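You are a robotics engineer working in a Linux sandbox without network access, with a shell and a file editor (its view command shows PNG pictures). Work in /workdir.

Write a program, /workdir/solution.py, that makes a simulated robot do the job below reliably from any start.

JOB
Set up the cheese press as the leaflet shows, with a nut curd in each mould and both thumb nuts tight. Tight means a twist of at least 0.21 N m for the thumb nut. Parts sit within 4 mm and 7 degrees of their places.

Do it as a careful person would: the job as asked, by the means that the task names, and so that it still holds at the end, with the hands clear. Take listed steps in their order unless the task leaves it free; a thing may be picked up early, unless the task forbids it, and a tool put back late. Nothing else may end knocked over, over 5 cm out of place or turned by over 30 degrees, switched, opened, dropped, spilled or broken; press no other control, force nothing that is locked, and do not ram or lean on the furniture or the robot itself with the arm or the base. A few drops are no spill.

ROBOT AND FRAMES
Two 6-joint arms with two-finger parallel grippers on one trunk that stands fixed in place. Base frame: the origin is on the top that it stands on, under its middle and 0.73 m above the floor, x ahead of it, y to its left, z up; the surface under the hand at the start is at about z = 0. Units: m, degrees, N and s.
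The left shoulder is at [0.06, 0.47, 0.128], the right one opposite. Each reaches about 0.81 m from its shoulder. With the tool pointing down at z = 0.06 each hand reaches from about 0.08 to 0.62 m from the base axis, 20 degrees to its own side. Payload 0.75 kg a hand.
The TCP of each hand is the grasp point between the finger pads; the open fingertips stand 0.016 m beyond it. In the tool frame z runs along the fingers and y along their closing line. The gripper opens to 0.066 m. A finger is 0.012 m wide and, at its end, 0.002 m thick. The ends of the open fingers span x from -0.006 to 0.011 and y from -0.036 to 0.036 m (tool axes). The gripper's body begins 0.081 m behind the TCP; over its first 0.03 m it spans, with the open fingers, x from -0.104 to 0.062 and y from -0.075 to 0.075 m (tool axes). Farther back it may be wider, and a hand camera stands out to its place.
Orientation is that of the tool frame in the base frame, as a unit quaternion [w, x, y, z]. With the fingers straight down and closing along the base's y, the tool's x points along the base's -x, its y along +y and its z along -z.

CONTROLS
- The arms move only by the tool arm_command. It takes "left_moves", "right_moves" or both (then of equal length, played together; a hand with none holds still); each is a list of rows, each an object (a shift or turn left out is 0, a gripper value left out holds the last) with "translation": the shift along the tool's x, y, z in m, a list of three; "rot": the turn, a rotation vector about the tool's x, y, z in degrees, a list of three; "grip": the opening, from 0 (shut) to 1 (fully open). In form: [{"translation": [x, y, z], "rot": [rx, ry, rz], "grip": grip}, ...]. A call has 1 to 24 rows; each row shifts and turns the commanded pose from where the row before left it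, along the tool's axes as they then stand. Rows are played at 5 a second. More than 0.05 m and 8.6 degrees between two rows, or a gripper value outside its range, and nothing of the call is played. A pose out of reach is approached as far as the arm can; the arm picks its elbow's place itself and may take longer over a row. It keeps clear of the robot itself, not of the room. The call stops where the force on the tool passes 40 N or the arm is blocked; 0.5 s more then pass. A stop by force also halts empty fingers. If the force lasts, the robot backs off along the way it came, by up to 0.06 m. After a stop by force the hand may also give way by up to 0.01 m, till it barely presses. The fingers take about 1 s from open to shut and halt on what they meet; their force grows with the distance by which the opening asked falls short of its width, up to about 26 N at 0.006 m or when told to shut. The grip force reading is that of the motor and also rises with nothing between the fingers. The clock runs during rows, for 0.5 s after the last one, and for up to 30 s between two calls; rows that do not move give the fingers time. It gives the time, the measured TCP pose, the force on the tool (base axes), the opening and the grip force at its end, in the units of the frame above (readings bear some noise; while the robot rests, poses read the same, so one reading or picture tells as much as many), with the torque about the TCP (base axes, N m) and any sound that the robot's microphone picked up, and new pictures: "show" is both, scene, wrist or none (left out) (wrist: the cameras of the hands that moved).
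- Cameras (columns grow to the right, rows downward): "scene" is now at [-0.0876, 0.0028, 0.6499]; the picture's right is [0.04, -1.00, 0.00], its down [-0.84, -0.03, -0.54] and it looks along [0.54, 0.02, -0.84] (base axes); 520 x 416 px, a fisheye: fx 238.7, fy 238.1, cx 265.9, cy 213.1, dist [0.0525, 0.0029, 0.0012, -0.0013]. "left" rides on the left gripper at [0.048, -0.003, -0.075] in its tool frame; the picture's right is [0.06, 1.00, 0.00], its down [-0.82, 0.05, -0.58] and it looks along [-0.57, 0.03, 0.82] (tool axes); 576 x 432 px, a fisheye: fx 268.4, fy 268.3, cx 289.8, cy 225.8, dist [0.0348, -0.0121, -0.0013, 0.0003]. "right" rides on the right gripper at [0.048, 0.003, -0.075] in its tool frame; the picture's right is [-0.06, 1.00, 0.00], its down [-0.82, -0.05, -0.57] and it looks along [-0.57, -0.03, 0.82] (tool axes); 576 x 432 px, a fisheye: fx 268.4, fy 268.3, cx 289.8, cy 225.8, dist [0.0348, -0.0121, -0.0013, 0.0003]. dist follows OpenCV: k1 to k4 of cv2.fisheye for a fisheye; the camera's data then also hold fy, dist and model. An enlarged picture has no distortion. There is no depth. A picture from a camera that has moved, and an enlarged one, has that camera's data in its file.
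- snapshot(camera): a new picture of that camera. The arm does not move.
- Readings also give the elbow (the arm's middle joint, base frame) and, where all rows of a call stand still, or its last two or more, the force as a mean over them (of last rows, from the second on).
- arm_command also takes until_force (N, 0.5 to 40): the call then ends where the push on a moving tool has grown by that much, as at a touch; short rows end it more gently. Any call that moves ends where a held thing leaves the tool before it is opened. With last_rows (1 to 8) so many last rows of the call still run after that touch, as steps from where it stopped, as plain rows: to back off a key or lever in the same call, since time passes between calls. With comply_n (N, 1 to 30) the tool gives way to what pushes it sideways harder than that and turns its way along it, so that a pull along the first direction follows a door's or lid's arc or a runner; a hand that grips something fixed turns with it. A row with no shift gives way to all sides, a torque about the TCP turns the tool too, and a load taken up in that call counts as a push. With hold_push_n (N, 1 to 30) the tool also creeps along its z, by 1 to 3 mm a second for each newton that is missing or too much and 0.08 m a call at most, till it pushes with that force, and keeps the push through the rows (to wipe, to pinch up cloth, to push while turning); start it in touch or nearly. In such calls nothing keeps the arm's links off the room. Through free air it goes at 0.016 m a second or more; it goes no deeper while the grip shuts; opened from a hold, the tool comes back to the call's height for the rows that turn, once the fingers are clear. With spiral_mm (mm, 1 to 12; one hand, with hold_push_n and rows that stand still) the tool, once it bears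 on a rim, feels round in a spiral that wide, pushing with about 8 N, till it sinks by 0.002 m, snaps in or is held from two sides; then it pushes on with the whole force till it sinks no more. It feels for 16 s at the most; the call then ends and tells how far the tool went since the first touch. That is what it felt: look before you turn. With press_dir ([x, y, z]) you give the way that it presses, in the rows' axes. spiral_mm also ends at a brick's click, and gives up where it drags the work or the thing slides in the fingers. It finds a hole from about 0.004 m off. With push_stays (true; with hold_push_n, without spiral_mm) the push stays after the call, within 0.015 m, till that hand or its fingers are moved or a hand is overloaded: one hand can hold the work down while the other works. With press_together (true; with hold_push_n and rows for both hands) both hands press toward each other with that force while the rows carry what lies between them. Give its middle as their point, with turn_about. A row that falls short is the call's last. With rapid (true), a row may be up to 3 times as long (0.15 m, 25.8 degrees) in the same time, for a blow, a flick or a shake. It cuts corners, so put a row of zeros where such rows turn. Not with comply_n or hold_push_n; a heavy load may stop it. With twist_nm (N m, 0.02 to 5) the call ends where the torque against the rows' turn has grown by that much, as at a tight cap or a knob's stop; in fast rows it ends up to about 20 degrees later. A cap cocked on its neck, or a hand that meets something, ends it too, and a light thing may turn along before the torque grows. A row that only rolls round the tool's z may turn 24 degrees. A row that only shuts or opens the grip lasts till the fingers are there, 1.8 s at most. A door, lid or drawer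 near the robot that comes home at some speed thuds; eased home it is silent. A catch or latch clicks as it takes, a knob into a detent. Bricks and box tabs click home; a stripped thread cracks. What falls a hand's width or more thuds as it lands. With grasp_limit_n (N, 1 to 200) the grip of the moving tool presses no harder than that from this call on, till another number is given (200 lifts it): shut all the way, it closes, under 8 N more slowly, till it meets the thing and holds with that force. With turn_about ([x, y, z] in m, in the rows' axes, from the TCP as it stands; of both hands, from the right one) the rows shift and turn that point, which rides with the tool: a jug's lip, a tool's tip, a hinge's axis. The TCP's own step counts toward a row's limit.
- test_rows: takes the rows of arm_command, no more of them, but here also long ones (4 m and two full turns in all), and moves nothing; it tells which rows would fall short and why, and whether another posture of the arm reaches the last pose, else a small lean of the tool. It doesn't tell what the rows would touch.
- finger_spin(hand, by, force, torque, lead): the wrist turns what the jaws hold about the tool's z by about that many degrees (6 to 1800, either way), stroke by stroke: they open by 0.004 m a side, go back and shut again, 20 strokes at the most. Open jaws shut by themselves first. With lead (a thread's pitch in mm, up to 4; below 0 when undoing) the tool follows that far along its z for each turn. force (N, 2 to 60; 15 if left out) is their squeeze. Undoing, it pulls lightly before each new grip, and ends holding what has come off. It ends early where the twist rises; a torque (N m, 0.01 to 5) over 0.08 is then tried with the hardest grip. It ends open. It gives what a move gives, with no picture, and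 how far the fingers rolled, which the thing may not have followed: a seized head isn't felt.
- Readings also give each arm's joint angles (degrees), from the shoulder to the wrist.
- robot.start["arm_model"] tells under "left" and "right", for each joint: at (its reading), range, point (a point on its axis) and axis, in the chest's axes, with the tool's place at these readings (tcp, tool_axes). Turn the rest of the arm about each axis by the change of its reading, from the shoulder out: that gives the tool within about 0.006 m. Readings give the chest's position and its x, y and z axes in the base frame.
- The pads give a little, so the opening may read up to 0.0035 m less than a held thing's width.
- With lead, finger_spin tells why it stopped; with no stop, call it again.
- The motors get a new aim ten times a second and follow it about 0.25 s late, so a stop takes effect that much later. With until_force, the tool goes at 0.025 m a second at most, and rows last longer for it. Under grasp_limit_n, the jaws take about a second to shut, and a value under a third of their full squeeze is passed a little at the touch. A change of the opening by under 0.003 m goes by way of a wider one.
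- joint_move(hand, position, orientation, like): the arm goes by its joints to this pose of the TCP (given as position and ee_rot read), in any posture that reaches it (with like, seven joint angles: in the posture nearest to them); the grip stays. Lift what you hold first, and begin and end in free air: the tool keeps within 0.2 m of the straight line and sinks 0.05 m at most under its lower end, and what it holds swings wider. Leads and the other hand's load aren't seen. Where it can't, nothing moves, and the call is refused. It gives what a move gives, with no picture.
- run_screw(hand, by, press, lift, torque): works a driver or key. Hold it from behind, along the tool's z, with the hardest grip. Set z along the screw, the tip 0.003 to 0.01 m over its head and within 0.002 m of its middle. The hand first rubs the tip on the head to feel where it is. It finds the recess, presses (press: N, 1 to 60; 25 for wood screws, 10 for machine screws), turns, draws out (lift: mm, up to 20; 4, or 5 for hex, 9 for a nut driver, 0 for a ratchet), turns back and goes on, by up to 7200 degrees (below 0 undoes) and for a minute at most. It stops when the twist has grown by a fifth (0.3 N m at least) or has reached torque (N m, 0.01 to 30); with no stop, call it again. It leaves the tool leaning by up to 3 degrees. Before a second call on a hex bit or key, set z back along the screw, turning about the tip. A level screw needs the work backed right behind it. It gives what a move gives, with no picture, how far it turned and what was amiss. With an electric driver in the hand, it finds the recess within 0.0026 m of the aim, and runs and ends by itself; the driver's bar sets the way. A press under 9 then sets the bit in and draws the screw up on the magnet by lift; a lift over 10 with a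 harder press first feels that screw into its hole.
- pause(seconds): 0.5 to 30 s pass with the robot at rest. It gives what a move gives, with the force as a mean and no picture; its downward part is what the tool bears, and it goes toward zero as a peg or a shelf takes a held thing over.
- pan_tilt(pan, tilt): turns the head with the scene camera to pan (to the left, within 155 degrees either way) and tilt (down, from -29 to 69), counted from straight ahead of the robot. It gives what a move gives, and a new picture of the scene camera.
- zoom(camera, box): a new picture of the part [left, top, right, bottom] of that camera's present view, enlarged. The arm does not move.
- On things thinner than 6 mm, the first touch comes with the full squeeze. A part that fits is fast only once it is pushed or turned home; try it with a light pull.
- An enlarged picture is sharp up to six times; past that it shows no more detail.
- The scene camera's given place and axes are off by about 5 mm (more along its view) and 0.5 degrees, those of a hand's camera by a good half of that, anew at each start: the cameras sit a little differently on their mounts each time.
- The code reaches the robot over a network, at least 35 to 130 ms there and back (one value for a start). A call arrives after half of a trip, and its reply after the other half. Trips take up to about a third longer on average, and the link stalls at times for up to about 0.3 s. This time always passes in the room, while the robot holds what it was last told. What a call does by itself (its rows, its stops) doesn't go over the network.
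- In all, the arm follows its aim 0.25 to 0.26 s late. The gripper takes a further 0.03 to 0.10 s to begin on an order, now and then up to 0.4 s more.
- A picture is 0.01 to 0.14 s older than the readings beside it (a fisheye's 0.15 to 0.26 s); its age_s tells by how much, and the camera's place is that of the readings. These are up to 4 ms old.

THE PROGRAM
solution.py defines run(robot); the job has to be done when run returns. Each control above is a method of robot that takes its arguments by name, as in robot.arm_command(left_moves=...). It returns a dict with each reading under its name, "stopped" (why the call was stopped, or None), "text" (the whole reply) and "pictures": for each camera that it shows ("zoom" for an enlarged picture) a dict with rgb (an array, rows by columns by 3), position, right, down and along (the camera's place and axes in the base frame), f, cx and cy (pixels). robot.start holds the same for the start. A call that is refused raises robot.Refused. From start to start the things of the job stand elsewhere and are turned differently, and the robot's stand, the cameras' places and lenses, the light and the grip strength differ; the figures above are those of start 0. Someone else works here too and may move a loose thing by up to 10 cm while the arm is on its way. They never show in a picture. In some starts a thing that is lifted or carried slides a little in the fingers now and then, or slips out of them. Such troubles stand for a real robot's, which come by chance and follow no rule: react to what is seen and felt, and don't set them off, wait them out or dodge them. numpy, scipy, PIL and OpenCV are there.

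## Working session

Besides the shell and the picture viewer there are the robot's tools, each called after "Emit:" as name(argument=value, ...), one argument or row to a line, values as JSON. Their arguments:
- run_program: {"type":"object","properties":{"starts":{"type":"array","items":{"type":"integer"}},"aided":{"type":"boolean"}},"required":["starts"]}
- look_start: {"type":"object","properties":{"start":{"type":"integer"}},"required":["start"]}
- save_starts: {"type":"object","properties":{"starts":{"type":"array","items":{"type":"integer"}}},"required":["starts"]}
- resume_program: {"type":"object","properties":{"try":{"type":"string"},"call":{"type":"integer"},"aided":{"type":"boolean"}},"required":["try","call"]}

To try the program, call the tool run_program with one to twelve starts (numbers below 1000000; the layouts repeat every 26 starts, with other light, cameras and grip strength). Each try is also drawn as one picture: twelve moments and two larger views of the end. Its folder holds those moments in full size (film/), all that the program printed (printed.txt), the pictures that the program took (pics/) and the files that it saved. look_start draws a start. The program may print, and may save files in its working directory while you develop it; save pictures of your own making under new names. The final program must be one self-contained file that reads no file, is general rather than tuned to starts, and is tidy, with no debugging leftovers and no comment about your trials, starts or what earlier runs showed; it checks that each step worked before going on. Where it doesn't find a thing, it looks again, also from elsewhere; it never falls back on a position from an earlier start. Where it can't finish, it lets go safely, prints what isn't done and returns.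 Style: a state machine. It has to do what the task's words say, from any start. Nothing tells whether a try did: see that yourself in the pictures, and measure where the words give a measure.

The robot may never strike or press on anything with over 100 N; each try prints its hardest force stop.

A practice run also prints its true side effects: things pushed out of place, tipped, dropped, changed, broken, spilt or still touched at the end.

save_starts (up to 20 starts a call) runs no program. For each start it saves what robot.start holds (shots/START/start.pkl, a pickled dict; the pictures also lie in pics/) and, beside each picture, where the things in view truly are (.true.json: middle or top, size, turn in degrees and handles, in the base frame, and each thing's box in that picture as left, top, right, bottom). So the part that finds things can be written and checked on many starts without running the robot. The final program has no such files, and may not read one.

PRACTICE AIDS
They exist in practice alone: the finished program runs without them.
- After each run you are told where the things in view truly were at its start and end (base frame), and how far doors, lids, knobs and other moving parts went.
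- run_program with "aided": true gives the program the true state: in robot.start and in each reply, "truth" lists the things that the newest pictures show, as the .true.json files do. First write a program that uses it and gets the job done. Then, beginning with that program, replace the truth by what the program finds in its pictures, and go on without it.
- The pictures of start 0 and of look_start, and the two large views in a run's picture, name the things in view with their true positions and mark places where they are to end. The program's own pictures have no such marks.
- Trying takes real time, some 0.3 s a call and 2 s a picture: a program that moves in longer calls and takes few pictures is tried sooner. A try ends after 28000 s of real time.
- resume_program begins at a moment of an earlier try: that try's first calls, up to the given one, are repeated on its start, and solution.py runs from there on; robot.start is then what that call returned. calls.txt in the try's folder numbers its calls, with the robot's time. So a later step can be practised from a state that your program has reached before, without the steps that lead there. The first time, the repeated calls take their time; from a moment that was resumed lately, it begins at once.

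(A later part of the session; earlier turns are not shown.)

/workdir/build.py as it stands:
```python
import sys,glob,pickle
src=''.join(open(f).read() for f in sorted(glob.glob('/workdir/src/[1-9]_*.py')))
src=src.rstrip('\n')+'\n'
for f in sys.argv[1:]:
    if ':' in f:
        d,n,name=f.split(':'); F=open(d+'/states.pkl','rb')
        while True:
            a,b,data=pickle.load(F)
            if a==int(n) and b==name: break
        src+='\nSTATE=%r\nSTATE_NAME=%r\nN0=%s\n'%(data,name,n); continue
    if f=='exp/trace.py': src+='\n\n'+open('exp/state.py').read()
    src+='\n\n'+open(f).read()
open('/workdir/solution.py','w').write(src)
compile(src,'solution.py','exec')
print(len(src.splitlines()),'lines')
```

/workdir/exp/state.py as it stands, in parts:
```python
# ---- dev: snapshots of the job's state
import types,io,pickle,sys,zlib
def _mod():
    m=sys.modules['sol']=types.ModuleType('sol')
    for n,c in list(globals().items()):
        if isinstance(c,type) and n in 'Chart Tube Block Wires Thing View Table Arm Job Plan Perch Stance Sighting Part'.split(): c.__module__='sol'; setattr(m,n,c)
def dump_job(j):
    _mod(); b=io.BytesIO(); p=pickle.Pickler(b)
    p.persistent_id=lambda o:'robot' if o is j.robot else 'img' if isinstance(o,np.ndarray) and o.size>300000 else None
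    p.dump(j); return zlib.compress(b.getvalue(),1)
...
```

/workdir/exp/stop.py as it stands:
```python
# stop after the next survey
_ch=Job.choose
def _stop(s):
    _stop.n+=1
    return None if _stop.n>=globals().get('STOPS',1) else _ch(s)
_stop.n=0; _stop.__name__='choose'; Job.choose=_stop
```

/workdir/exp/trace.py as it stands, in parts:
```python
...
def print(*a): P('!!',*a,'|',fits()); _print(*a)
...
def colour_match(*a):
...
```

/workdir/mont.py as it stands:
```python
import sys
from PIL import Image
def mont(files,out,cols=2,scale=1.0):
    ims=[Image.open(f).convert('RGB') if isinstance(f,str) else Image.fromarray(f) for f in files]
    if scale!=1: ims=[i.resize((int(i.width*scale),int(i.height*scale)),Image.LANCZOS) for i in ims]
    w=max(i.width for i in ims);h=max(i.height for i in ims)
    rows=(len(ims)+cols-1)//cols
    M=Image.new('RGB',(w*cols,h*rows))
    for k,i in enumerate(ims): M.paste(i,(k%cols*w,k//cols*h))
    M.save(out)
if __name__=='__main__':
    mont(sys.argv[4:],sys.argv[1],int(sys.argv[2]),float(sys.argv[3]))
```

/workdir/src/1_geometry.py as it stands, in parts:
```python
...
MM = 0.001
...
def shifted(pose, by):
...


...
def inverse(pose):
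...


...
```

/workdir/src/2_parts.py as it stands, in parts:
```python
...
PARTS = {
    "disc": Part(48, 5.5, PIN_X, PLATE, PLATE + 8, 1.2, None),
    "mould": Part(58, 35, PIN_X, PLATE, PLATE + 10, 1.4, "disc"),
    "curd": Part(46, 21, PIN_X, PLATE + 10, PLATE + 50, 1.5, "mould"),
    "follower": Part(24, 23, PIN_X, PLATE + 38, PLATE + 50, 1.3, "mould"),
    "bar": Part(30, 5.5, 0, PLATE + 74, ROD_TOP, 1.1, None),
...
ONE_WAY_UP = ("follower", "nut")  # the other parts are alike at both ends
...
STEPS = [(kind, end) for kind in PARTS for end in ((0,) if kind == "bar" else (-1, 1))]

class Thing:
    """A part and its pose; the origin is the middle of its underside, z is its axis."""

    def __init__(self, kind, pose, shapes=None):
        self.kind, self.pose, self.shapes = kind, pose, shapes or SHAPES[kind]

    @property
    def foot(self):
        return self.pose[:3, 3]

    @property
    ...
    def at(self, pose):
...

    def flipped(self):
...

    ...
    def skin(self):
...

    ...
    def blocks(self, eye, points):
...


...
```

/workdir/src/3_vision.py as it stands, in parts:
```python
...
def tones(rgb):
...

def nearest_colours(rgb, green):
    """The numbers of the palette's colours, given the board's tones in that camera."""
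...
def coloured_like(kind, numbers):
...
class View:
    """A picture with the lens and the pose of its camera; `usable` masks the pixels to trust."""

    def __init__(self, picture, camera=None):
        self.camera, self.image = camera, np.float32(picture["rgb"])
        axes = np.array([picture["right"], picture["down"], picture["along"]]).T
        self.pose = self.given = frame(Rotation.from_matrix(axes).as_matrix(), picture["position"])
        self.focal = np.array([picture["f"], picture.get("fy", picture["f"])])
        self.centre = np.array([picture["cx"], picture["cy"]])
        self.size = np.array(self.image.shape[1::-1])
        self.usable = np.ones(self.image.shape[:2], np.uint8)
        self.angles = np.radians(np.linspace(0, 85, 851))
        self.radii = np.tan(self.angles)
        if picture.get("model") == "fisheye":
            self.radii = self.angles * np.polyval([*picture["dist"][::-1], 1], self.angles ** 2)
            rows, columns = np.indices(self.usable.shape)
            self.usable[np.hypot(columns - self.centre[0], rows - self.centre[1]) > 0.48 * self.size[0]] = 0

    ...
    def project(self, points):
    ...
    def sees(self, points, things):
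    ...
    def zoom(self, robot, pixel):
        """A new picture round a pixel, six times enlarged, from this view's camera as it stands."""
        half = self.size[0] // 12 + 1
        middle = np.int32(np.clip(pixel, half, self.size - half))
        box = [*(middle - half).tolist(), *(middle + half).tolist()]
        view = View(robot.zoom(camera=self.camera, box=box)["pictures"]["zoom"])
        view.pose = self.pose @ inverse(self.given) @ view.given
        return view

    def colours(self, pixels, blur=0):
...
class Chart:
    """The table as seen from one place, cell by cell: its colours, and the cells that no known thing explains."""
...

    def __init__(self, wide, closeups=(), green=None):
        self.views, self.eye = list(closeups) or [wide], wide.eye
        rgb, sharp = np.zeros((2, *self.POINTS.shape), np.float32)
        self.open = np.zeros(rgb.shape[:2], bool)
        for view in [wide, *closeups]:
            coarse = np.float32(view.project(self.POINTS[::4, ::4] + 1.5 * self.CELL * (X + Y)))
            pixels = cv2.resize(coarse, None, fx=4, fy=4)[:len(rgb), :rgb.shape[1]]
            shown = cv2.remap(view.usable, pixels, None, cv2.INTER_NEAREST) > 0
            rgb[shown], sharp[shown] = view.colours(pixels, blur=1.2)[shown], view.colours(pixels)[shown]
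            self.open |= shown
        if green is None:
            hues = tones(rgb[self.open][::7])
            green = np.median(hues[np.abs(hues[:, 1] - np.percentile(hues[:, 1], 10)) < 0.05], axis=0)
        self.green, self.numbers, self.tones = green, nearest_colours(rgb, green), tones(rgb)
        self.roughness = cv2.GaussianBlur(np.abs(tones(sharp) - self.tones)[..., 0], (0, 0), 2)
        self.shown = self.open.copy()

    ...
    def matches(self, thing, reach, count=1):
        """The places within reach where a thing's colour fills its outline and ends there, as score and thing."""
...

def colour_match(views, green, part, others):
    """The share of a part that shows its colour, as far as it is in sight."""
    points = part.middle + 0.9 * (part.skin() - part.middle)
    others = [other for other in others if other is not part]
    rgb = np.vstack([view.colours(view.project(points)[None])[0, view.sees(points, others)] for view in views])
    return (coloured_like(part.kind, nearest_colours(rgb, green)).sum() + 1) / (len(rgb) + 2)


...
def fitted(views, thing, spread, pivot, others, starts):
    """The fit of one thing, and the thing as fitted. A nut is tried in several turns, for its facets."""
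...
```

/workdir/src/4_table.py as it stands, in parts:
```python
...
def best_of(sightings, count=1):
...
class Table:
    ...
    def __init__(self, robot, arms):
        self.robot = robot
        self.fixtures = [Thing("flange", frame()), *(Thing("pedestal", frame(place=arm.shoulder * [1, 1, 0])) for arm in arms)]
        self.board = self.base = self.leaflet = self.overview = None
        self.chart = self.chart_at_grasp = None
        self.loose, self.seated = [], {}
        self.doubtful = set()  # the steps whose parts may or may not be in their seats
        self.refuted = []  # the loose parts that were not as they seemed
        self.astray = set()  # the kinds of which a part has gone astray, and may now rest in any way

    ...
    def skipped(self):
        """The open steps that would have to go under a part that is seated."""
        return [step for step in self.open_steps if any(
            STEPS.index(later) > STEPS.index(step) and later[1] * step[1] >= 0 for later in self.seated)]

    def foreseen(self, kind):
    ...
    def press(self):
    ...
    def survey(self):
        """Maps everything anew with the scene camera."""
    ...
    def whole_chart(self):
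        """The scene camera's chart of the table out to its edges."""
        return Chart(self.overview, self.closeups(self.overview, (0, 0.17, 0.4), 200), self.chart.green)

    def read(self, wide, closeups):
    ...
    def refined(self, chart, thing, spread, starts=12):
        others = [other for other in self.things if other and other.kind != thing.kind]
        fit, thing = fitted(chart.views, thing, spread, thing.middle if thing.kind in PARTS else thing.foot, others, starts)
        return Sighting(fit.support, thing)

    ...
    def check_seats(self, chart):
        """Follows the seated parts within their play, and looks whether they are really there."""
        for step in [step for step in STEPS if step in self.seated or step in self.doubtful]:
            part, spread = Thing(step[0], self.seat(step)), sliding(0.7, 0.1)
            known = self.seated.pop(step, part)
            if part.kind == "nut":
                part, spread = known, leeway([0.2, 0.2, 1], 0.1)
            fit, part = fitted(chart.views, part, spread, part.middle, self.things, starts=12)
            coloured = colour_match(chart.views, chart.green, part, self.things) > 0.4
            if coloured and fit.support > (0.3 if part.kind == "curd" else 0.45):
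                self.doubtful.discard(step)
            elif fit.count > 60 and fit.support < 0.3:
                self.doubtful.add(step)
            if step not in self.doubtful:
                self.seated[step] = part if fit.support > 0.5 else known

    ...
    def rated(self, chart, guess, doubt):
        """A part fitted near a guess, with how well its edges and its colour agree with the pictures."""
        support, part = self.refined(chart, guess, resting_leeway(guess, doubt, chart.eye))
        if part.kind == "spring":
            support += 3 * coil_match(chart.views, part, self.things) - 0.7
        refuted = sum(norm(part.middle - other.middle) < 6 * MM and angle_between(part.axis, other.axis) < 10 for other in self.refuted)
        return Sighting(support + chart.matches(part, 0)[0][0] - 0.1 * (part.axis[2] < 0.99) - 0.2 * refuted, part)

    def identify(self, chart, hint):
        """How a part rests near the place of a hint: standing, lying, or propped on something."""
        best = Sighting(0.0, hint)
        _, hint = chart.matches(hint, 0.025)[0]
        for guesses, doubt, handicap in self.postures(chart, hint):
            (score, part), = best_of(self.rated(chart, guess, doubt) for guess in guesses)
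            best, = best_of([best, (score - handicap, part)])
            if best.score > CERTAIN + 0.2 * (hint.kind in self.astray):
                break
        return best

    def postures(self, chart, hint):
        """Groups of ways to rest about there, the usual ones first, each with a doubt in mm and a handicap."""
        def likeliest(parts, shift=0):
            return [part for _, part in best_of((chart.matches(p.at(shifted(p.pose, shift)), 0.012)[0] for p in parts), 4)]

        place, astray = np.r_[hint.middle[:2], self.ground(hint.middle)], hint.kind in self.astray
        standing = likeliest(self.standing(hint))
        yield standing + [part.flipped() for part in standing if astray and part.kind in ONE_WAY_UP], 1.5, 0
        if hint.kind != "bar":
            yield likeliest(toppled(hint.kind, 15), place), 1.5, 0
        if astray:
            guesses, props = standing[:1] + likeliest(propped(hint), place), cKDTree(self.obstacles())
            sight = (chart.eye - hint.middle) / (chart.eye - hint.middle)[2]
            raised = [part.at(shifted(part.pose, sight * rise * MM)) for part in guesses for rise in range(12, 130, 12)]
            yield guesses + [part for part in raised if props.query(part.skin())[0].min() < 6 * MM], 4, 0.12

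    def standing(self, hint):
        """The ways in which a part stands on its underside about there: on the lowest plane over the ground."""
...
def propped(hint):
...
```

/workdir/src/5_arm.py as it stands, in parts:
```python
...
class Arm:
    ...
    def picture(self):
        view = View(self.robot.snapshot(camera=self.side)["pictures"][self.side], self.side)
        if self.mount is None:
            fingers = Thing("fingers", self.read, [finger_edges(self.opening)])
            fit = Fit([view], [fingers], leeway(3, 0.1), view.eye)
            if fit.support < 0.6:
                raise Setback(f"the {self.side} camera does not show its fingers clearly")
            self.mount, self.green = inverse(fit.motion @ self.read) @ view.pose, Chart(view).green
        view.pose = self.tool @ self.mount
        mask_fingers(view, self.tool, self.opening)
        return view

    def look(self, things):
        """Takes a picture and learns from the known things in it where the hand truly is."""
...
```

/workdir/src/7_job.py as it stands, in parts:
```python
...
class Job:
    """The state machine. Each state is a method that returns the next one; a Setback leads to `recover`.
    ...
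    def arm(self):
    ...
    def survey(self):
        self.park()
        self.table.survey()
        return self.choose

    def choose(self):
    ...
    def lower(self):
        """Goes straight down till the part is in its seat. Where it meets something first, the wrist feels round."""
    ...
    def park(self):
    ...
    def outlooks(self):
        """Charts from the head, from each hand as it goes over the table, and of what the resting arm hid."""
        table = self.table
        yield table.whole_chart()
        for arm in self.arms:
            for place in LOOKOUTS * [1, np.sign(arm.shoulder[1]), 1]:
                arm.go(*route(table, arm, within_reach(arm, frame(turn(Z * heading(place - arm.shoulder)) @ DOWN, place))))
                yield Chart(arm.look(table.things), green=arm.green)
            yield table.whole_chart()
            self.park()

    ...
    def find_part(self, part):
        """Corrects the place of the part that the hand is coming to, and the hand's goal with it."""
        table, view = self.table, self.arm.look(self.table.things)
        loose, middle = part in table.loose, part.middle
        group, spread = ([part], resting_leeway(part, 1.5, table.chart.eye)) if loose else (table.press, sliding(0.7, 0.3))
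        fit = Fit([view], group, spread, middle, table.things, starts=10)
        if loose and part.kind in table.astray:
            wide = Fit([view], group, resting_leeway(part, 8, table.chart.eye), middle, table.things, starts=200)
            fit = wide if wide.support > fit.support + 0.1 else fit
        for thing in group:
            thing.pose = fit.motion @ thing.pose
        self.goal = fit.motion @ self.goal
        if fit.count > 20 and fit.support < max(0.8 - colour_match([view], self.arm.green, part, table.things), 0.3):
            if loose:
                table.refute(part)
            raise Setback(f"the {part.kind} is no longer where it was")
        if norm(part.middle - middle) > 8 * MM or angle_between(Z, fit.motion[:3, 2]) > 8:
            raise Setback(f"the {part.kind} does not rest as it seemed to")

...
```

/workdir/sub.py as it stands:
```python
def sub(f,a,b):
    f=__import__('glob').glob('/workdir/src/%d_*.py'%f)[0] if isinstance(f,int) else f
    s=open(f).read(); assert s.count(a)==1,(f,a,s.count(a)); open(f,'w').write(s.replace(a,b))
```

View /workdir/v/a.png

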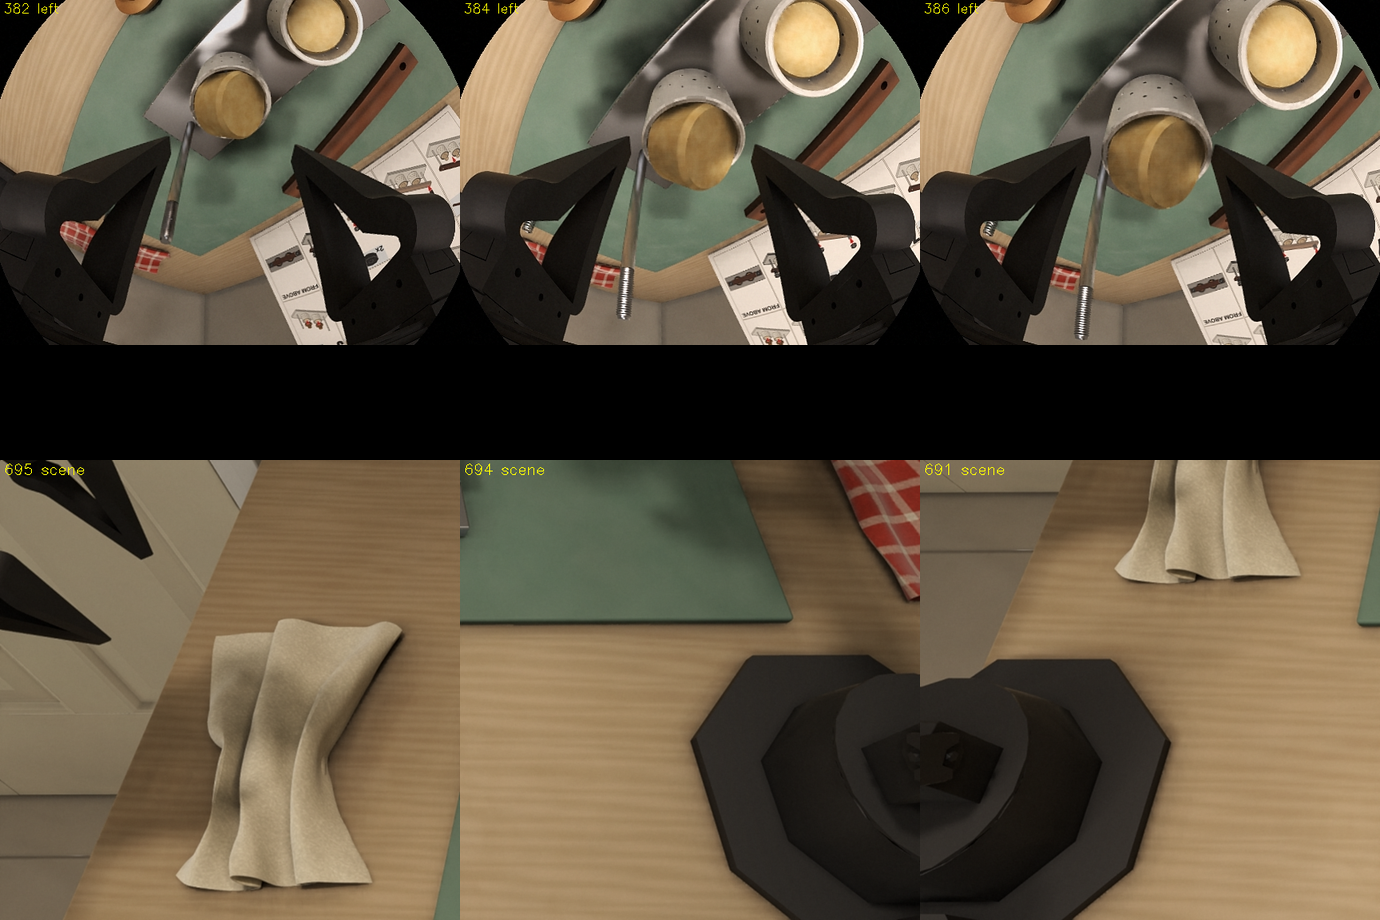

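```bash
cd /workdir && python3 - <<'E'
from sub import sub
sub(3,'''        self.camera, self.image = camera, np.float32(picture["rgb"])
''','''        self.camera, self.image, self.green = camera, np.float32(picture["rgb"]), green
''')
sub(3,'''    """A picture with the lens and the pose of its camera; `usable` masks the pixels to trust."""

    def __init__(self, picture, camera=None):''','''    """A picture with the lens and the pose of its camera.

    `green` holds the board's tones in that camera, and `usable` masks the pixels to trust.
    """

    def __init__(self, picture, camera=None, green=None):''')
sub(3,'''["pictures"]["zoom"])''','''["pictures"]["zoom"], green=self.green)''')
sub(3,'''    def __init__(self, wide, closeups=(), green=None):''','''    def __init__(self, wide, closeups=()):''')
sub(3,'''        if green is None:
            hues = tones(rgb[self.open][::7])
            green = np.median(hues[np.abs(hues[:, 1] - np.percentile(hues[:, 1], 10)) < 0.05], axis=0)
        self.green, self.numbers, self.tones = green, nearest_colours(rgb, green), tones(rgb)
''','''        if wide.green is None:
            hues = tones(rgb[self.open][::7])
            for view in [wide, *closeups]:
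                view.green = np.median(hues[np.abs(hues[:, 1] - np.percentile(hues[:, 1], 10)) < 0.05], axis=0)
        self.numbers, self.tones = nearest_colours(rgb, wide.green), tones(rgb)
''')
sub(3,'''def colour_match(views, green, part, others):''','''def colour_match(views, part, others):''')
sub(3,'''    rgb = np.vstack([view.colours(view.project(points)[None])[0, view.sees(points, others)] for view in views])
    return (coloured_like(part.kind, nearest_colours(rgb, green)).sum() + 1) / (len(rgb) + 2)
''','''    numbers = np.hstack([nearest_colours(view.colours(view.project(points)[None])[0, view.sees(points, others)], view.green)
                         for view in views])
    return (coloured_like(part.kind, numbers).sum() + 1) / (len(numbers) + 2)
''')
sub(4,'''200), self.chart.green)''','''200))''')
sub(4,'''colour_match(chart.views, chart.green, part''','''colour_match(chart.views, part''')
sub(5,'''["pictures"][self.side], self.side)''','''["pictures"][self.side], self.side, self.green)''')
sub(5,'''            self.mount, self.green = inverse(fit.motion @ self.read) @ view.pose, Chart(view).green
''','''            self.mount, self.green = inverse(fit.motion @ self.read) @ view.pose, Chart(view).views[0].green
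''')
sub(7,'''Chart(arm.look(table.things), green=arm.green)''','''Chart(arm.look(table.things))''')
sub(7,'''colour_match([view], self.arm.green, part''','''colour_match([view], part''')
sub(7,'''        self.park()
        self.table.survey()
''','''        self.park()
        self.table.side_views = [arm.look(self.table.things) for arm in self.arms if self.table.astray and not arm.held]
        self.table.survey()
''')
sub(4,'''        self.astray = set()''','''        self.side_views = []  # from the resting hands, to confirm such a part
        self.astray = set()''')
s=open('src/4_table.py').read().split('\n')
i=[k for k,l in enumerate(s) if 'self.side_views = []' in l][0]; s[i],s[i+1]=s[i+1],s[i]
open('src/4_table.py','w').write('\n'.join(s))
sub(4,'''        fit, thing = fitted(chart.views, thing, spread, thing.middle if thing.kind in PARTS else thing.foot, others, starts)
''','''        views = chart.views + self.side_views * (thing.kind in self.astray)
        fit, thing = fitted(views, thing, spread, thing.middle if thing.kind in PARTS else thing.foot, others, starts)
''')
sub(4,'''        refuted = sum(''','''        if part.kind in self.astray:
            support -= self.denial(part)
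        refuted = sum(''')
sub(4,'''    def identify(self, chart, hint):''','''    def denial(self, part):
        """How strongly it speaks against a sighting that it lacks its colour from aside, or reaches into the press."""
        colour = colour_match(self.side_views, part, self.things) if self.side_views else 1
        inside = np.any([thing.blocks(part.middle, part.middle + 0.9 * (part.skin() - part.middle)) for thing in self.press], axis=0)
        return max(0.5 - colour, 0) + inside.mean()

    def identify(self, chart, hint):''')
sub(4,'''        def likeliest(parts, shift=0):
            return [part for _, part in best_of((chart.matches(p.at(shifted(p.pose, shift)), 0.012)[0] for p in parts), 4)]
''','''        def likeliest(parts, shift=0, count=4):
            return [part for _, part in best_of((chart.matches(p.at(shifted(p.pose, shift)), 0.012)[0] for p in parts), count)]
''')
sub(4,'''        standing = likeliest(self.standing(hint))
        yield standing + [part.flipped() for part in standing if astray and part.kind in ONE_WAY_UP], 1.5, 0
''','''        standing = likeliest(self.standing(hint))
        standing += [part.flipped() for part in standing if astray and part.kind in ONE_WAY_UP]
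        yield standing, 1.5, 0
''')
sub(4,'''standing[:1] + likeliest(propped(hint), place), cKDTree''','''standing + likeliest(propped(hint), place, 10), cKDTree''')
sub(4,'''            yield guesses + [part for part in raised if props.query(part.skin())[0].min() < 6 * MM], 4, 0.12
''','''            raised = [part for part in raised if props.query(part.skin())[0].min() < 6 * MM]
            yield sorted(guesses + raised, key=self.denial)[:24], 4, 0.12
''')
sub(4,'''        for step in [step for step in STEPS if step in self.seated or step in self.doubtful]:
''','''        for step in [step for step in STEPS[::-1] if step in self.seated or step in self.doubtful]:
            if step in self.seated and any(goes_over(later, step) for later in self.doubtful):
                continue
''')
sub(4,'''        return [step for step in self.open_steps if any(
            STEPS.index(later) > STEPS.index(step) and later[1] * step[1] >= 0 for later in self.seated)]
''','''        return [step for step in self.open_steps if any(goes_over(later, step) for later in self.seated)]
''')
sub(2,'''

class Thing:''','''

def goes_over(upper, lower):
    return STEPS.index(upper) > STEPS.index(lower) and upper[1] * lower[1] >= 0


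class Thing:''')
E
cat > exp/noperch.py <<'E'
def perch(s): print('ALL PLACED')
Job.perch=perch
E
cat > exp/refchart.py <<'E'
def PATCH(j):
    j.table.chart_at_grasp=None
E
python3 -c "S=33;exec(open('exp/mock.py').read())" | tail -3; echo 'STOPS=5' > /tmp/s.py; python3 build.py exp/trace.py /tmp/s.py exp/stop.py exp/refchart.py runs/031_start89:328:survey
```

```text
CRASH AttributeError("'View' object has no attribute 'green'")
1998 lines
```

```bash
cd /workdir && ls && wc -l src/* && cat build.py && cat dev.py && cat exp/trace.py
```

```text
build.py
dev.py
exp
mont.py
pics
runs
shots
solution.py
src
start0
sub.py
v
  218 src/1_geometry.py
  129 src/2_parts.py
  312 src/3_vision.py
  322 src/4_table.py
  210 src/5_arm.py
  217 src/6_plan.py
  463 src/7_job.py
 1871 total
import sys,glob,pickle
src=''.join(open(f).read() for f in sorted(glob.glob('/workdir/src/[1-9]_*.py')))
src=src.rstrip('\n')+'\n'
for f in sys.argv[1:]:
    if ':' in f:
        d,n,name=f.split(':'); F=open(d+'/states.pkl','rb')
        while True:
            a,b,data=pickle.load(F)
            if a==int(n) and b==name: break
        src+='\nSTATE=%r\nSTATE_NAME=%r\nN0=%s\n'%(data,name,n); continue
    if f=='exp/trace.py': src+='\n\n'+open('exp/state.py').read()
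    src+='\n\n'+open(f).read()
open('/workdir/solution.py','w').write(src)
compile(src,'solution.py','exec')
print(len(src.splitlines()),'lines')
import pickle,glob,time,sys,os
for _f in sorted(glob.glob('/workdir/src/[1-9]_*.py')): exec(compile(open(_f).read(),_f,'exec'))
from mont import mont
np.set_printoptions(precision=2,suppress=True,linewidth=200)
def rpose(r,h):
    q=r[h+'_ee_rot']; return frame(Rotation.from_quat(q[1:]+q[:1]).as_matrix(),r[h+'_position'])
def draw(view,things,scale=2,fit=None,others=(),gamma=.8):
    im=cv2.resize(np.uint8(255*(np.clip(view.image,0,255)/255)**gamma),None,fx=scale,fy=scale,interpolation=cv2.INTER_CUBIC)
    if not things: return im
    p=Probes(view,things,others,np.zeros(3),leeway(.01,.001),4)
    if not len(p.pixels): return im
    f=(p.strengths*np.exp(-.5*p.offsets**2)).max(1)
    for u,g in zip(p.pixels,f):
        cv2.circle(im,tuple(np.int32(((u+.5)*scale-.5)*16)),16 if scale>1 else 10,(0,255,0) if g>.4 else (255,0,0),-1,cv2.LINE_AA,4)
    return im
def truth_things(T):
    out=[]
    bd=[t for t in T if 'board' in t['name']]
    for t in T:
        k=t['name'].split()[-1]
        if k not in SHAPES: continue
        R=turn(Z*t['yaw']); c=np.array(t['centre'])
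        if t['tilt']>3 and bd:
            b=bd[0]; l=turn(Z*b['yaw']).T@(c-b['centre']); i=np.argmax(np.abs(l[:2])-[.36,.16]); o=turn(Z*b['yaw'])[:,i]*np.sign(l[i])
            R=turn(np.cross(Z,o)*t['tilt'])
        th=Thing(k,frame(R)); th.pose[:3,3]=c-R[:,2]*th.height/2; th.t=t; out.append(th)
    return out
def records(folder):
    f=open(folder+'/rec.pkl','rb')
    while True:
        try: n,k,r=pickle.load(f)
        except EOFError: return
        if isinstance(r,dict):
            for p in r['pictures'].values(): p['rgb']=cv2.imdecode(p['rgb'],1)
        yield n,k,r
exec(open('/workdir/exp/state.py').read())
class Replay:
    class Refused(Exception): pass
    def __init__(s,folder,n=0,stop=10**9):
        s.it=records(folder); s.start=next(s.it)[2]; s.n=0; s.stop=stop
        for _ in range(n): next(s.it); s.n+=1
    def __getattr__(s,name):
        def call(**k):
            if s.n>=s.stop: raise KeyboardInterrupt
            n,kk,r=next(s.it); s.n+=1
            if n!=name: print('DIVERGED',s.n,n,name); raise KeyboardInterrupt
            return r
        return call
def job_at(folder,n,name=None,n0=0):
    F=open(folder+'/states.pkl','rb')
    while True:
        a,b,data=pickle.load(F)
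        if a==n and name in(None,b): return load_job(data,Replay(folder,n-n0))
# ---- dev tracing
import pickle,time,sys,traceback,os
np.set_printoptions(precision=1,suppress=True,linewidth=200)
_F=None
def P(*a):
    global _F
    if _F is None: _F=open(globals().get('LOGNAME','log.txt'),'w')
    __builtins__['print'](*a,file=_F,flush=True) if isinstance(__builtins__,dict) else __builtins__.print(*a,file=_F,flush=True)
_print=print
def print(*a): P('!!',*a,'|',fits()); _print(*a)
class Rec:
    def __init__(s,robot):
        s.r=robot; s.Refused=robot.Refused; s.start=robot.start; s.n=globals().get('N0',0); s.clock=0; s.f=open('rec.pkl','wb'); s.put('start',{},robot.start); Rec.me=s
    def put(s,name,k,r):
        if isinstance(r,dict):
            s.clock=r.get('clock',s.clock)
            r=dict(r); r['pictures']={c:{**p,'rgb':cv2.imencode('.png',p['rgb'],[cv2.IMWRITE_PNG_COMPRESSION,1])[1]} for c,p in (r.get('pictures') or {}).items()}
        pickle.dump((name,k,r),s.f); s.f.flush()
    def __getattr__(s,name):
        def call(**k):
            s.n+=1
            try: r=getattr(s.r,name)(**k)
            except s.Refused as e: s.put(name,k,str(e)); raise
            s.put(name,k,r)
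            extra=[l for l in r['text'].split('\n') if not l.startswith(('left_','right_','chest','head','clock','stops so','left joints','right joints'))]
            if name not in('snapshot','zoom','pan_tilt') and extra: P('      TEXT',s.n,name,extra)
            return r
        return call
def _wrap(cls,name,after=None,before=None):
    if not hasattr(cls,name): return
    f=getattr(cls,name)
    def g(s,*a,**k):
        if before: before(s,*a,**k)
        r=f(s,*a,**k)
        if after: after(s,r,*a,**k)
        return r
    g.__name__=name; setattr(cls,name,g)
FITS=[]
def _fit(s,r,views,things,spread,pivot,others=(),*a,**k):
    s.tag='%s:%.2f/%d%s'%(things[0].kind if len(things)==1 else 'all' if things[0].kind=='board' else 'press',s.support,s.count,str((moved(s.motion,pivot)-pivot)*1000).replace(' ',',').replace(',,',',').replace('[,','['))
    FITS.append(s.tag)
    if 'ONFIT' in globals(): ONFIT(s,views,things,others)
_wrap(Fit,'__init__',_fit)
def fits():
    t=' '.join(FITS[-7:]); FITS.clear(); return t
_S=open('states.pkl','wb')
def _enter(j,name):
    FITS.clear(); P('[%d %.0fs] %s'%(Rec.me.n,Rec.me.clock,name)); pickle.dump((Rec.me.n,name,dump_job(j)),_S); _S.flush()
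def rel(j):
    r=inverse(j.seat)@j.arm.load[0].pose
    return 'rel %s tilt %s%s'%(r[:3,3]*1000,np.degrees(r[:2,2]),' yaw %.2f'%(wrap(2*heading(r[:3,0]))/2) if j.kind=='bar' else '')
for _n in 'begin survey search reach grasp carry align lower perch run_down tighten leave release recover put_aside finish'.split():
    _wrap(Job,_n,before=lambda s,_n=_n:_enter(s,_n))
_wrap(Job,'prepare',lambda s,r:r==s.reach and P('== %s %s %s cost %.1f at %s tilt %.0f pitch %.0f x %.0f spot %s'%(s.kind,s.plan.step,s.arm.side,s.plan.cost,s.plan.part.foot*1000,angle_between(Z,s.plan.part.axis),angle_between(-Z,s.plan.hold[:3,2]),s.plan.hold[0,3]*1000,s.plan.spot and s.plan.spot.foot*1000)))
_wrap(Job,'find_part',lambda s,r,p:P('   part',Rec.me.n,'off',(inverse(s.goal)@s.arm.tool)[:3,3]*1000,fits()))
_wrap(Job,'grasp',lambda s,r:P('   held',Rec.me.n,'w %.1f'%(s.arm.opening*1000),s.arm.held.foot*1000,np.degrees(s.arm.held.axis[:2]),fits()))
_wrap(Job,'measure',lambda s,r:P('   meas',Rec.me.n,rel(s),'miss %.1f'%(s.miss*1000),'held',s.arm.held.foot*1000,fits()))
def _cg(s,r):
    c=sys._getframe(2).f_code.co_name
    if c in('lower','align'): P('     ',c,rel(s),'F',s.arm.reply[s.arm.side+'_wrist_force'])
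_wrap(Job,'check_grip',_cg)
_wrap(Arm,'stir',before=lambda s,r:P('      lower STIR rel [%.1f] tilt'%(r*1000)))
_wrap(Job,'lower',lambda s,r:P('   end',Rec.me.n,rel(s),'held',s.arm.held.foot*1000,fits()))
_cm=colour_match
def colour_match(*a):
    r=_cm(*a); FITS.append('col%.2f'%r); return r
_wrap(Table,'check_seats',before=lambda s,c:(setattr(s,'_b',''.join(FITS[-1:])),FITS.clear(),setattr(s,'_d',set(s.doubtful))),after=lambda s,r,c:P('   seat',s._d,'OK' if not s.doubtful else 'NOT SEEN %s'%s.doubtful,s._b,' '.join(f.split('[')[0].replace(':0.',':').replace('col0.','c') for f in FITS),[(k[0][0]+str(k[1]),*np.round(moved(inverse(s.base.pose),p.foot)*1000,1).tolist()) for k,p in s.seated.items()][-3:]))
def _sv(s,r):
    now={}
    for p in [s.base]+s.loose: now[(p.kind,*np.round(p.middle*1000).astype(int).tolist(),int(angle_between(Z,p.axis)))]=p
    old=getattr(s,'_old',{}); s._old=now
    P('   map',len(s.loose),'of',len(s.open_steps),[k for k in now if not any(k[0]==o[0] and np.abs(np.subtract(k[1:],o[1:])).max()<4 for o in old)])
_wrap(Table,'survey',_sv); _wrap(Table,'look_for',lambda s,r,*a:_sv(s,r))
TW=[]
_wrap(Arm,'roll',lambda s,r,a,**k:TW.append('%.0f:%.2f/%.0f'%(a,r,s.opening*1000)))
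def _es(s,r,*a):
    P('   stroke',Rec.me.n,' '.join(TW),'tool',moved(inverse(s.table.seated[s.plan.step].pose),s.arm.tool[:3,3])*1000); TW.clear()
_wrap(Job,'end_stroke',_es)
_wrap(Job,'perch',lambda s,r:P('== perch',s.plan.step,s.arm.side,'stroke %.0f'%s.plan.stroke,'lean %.0f'%angle_between(-Z,s.plan.tool[:3,2]),s.arm.joints))
def _resume(robot):
    j=load_job(STATE,robot); j.begin=getattr(j,STATE_NAME)
    for k,v in vars(Job(robot)).items(): vars(j).setdefault(k,v)
    j0=Job(robot)
    for o,n in zip([j.table,*j.arms],[j0.table,*j0.arms]):
        for k,v in vars(n).items(): vars(o).setdefault(k,v)
    for t in [*j.table.things,j.table.leaflet,*[a.held for a in j.arms if a.held]]: t.shapes=SHAPES[t.kind]
    if 'PATCH' in globals(): PATCH(j)
    j.run()
_run=run
def run(robot):
    try: _resume(Rec(robot)) if 'STATE' in globals() else _run(Rec(robot))
    except Exception as e: P(traceback.format_exc()); _print('CRASH',repr(e)); raise SystemExit(1)
```

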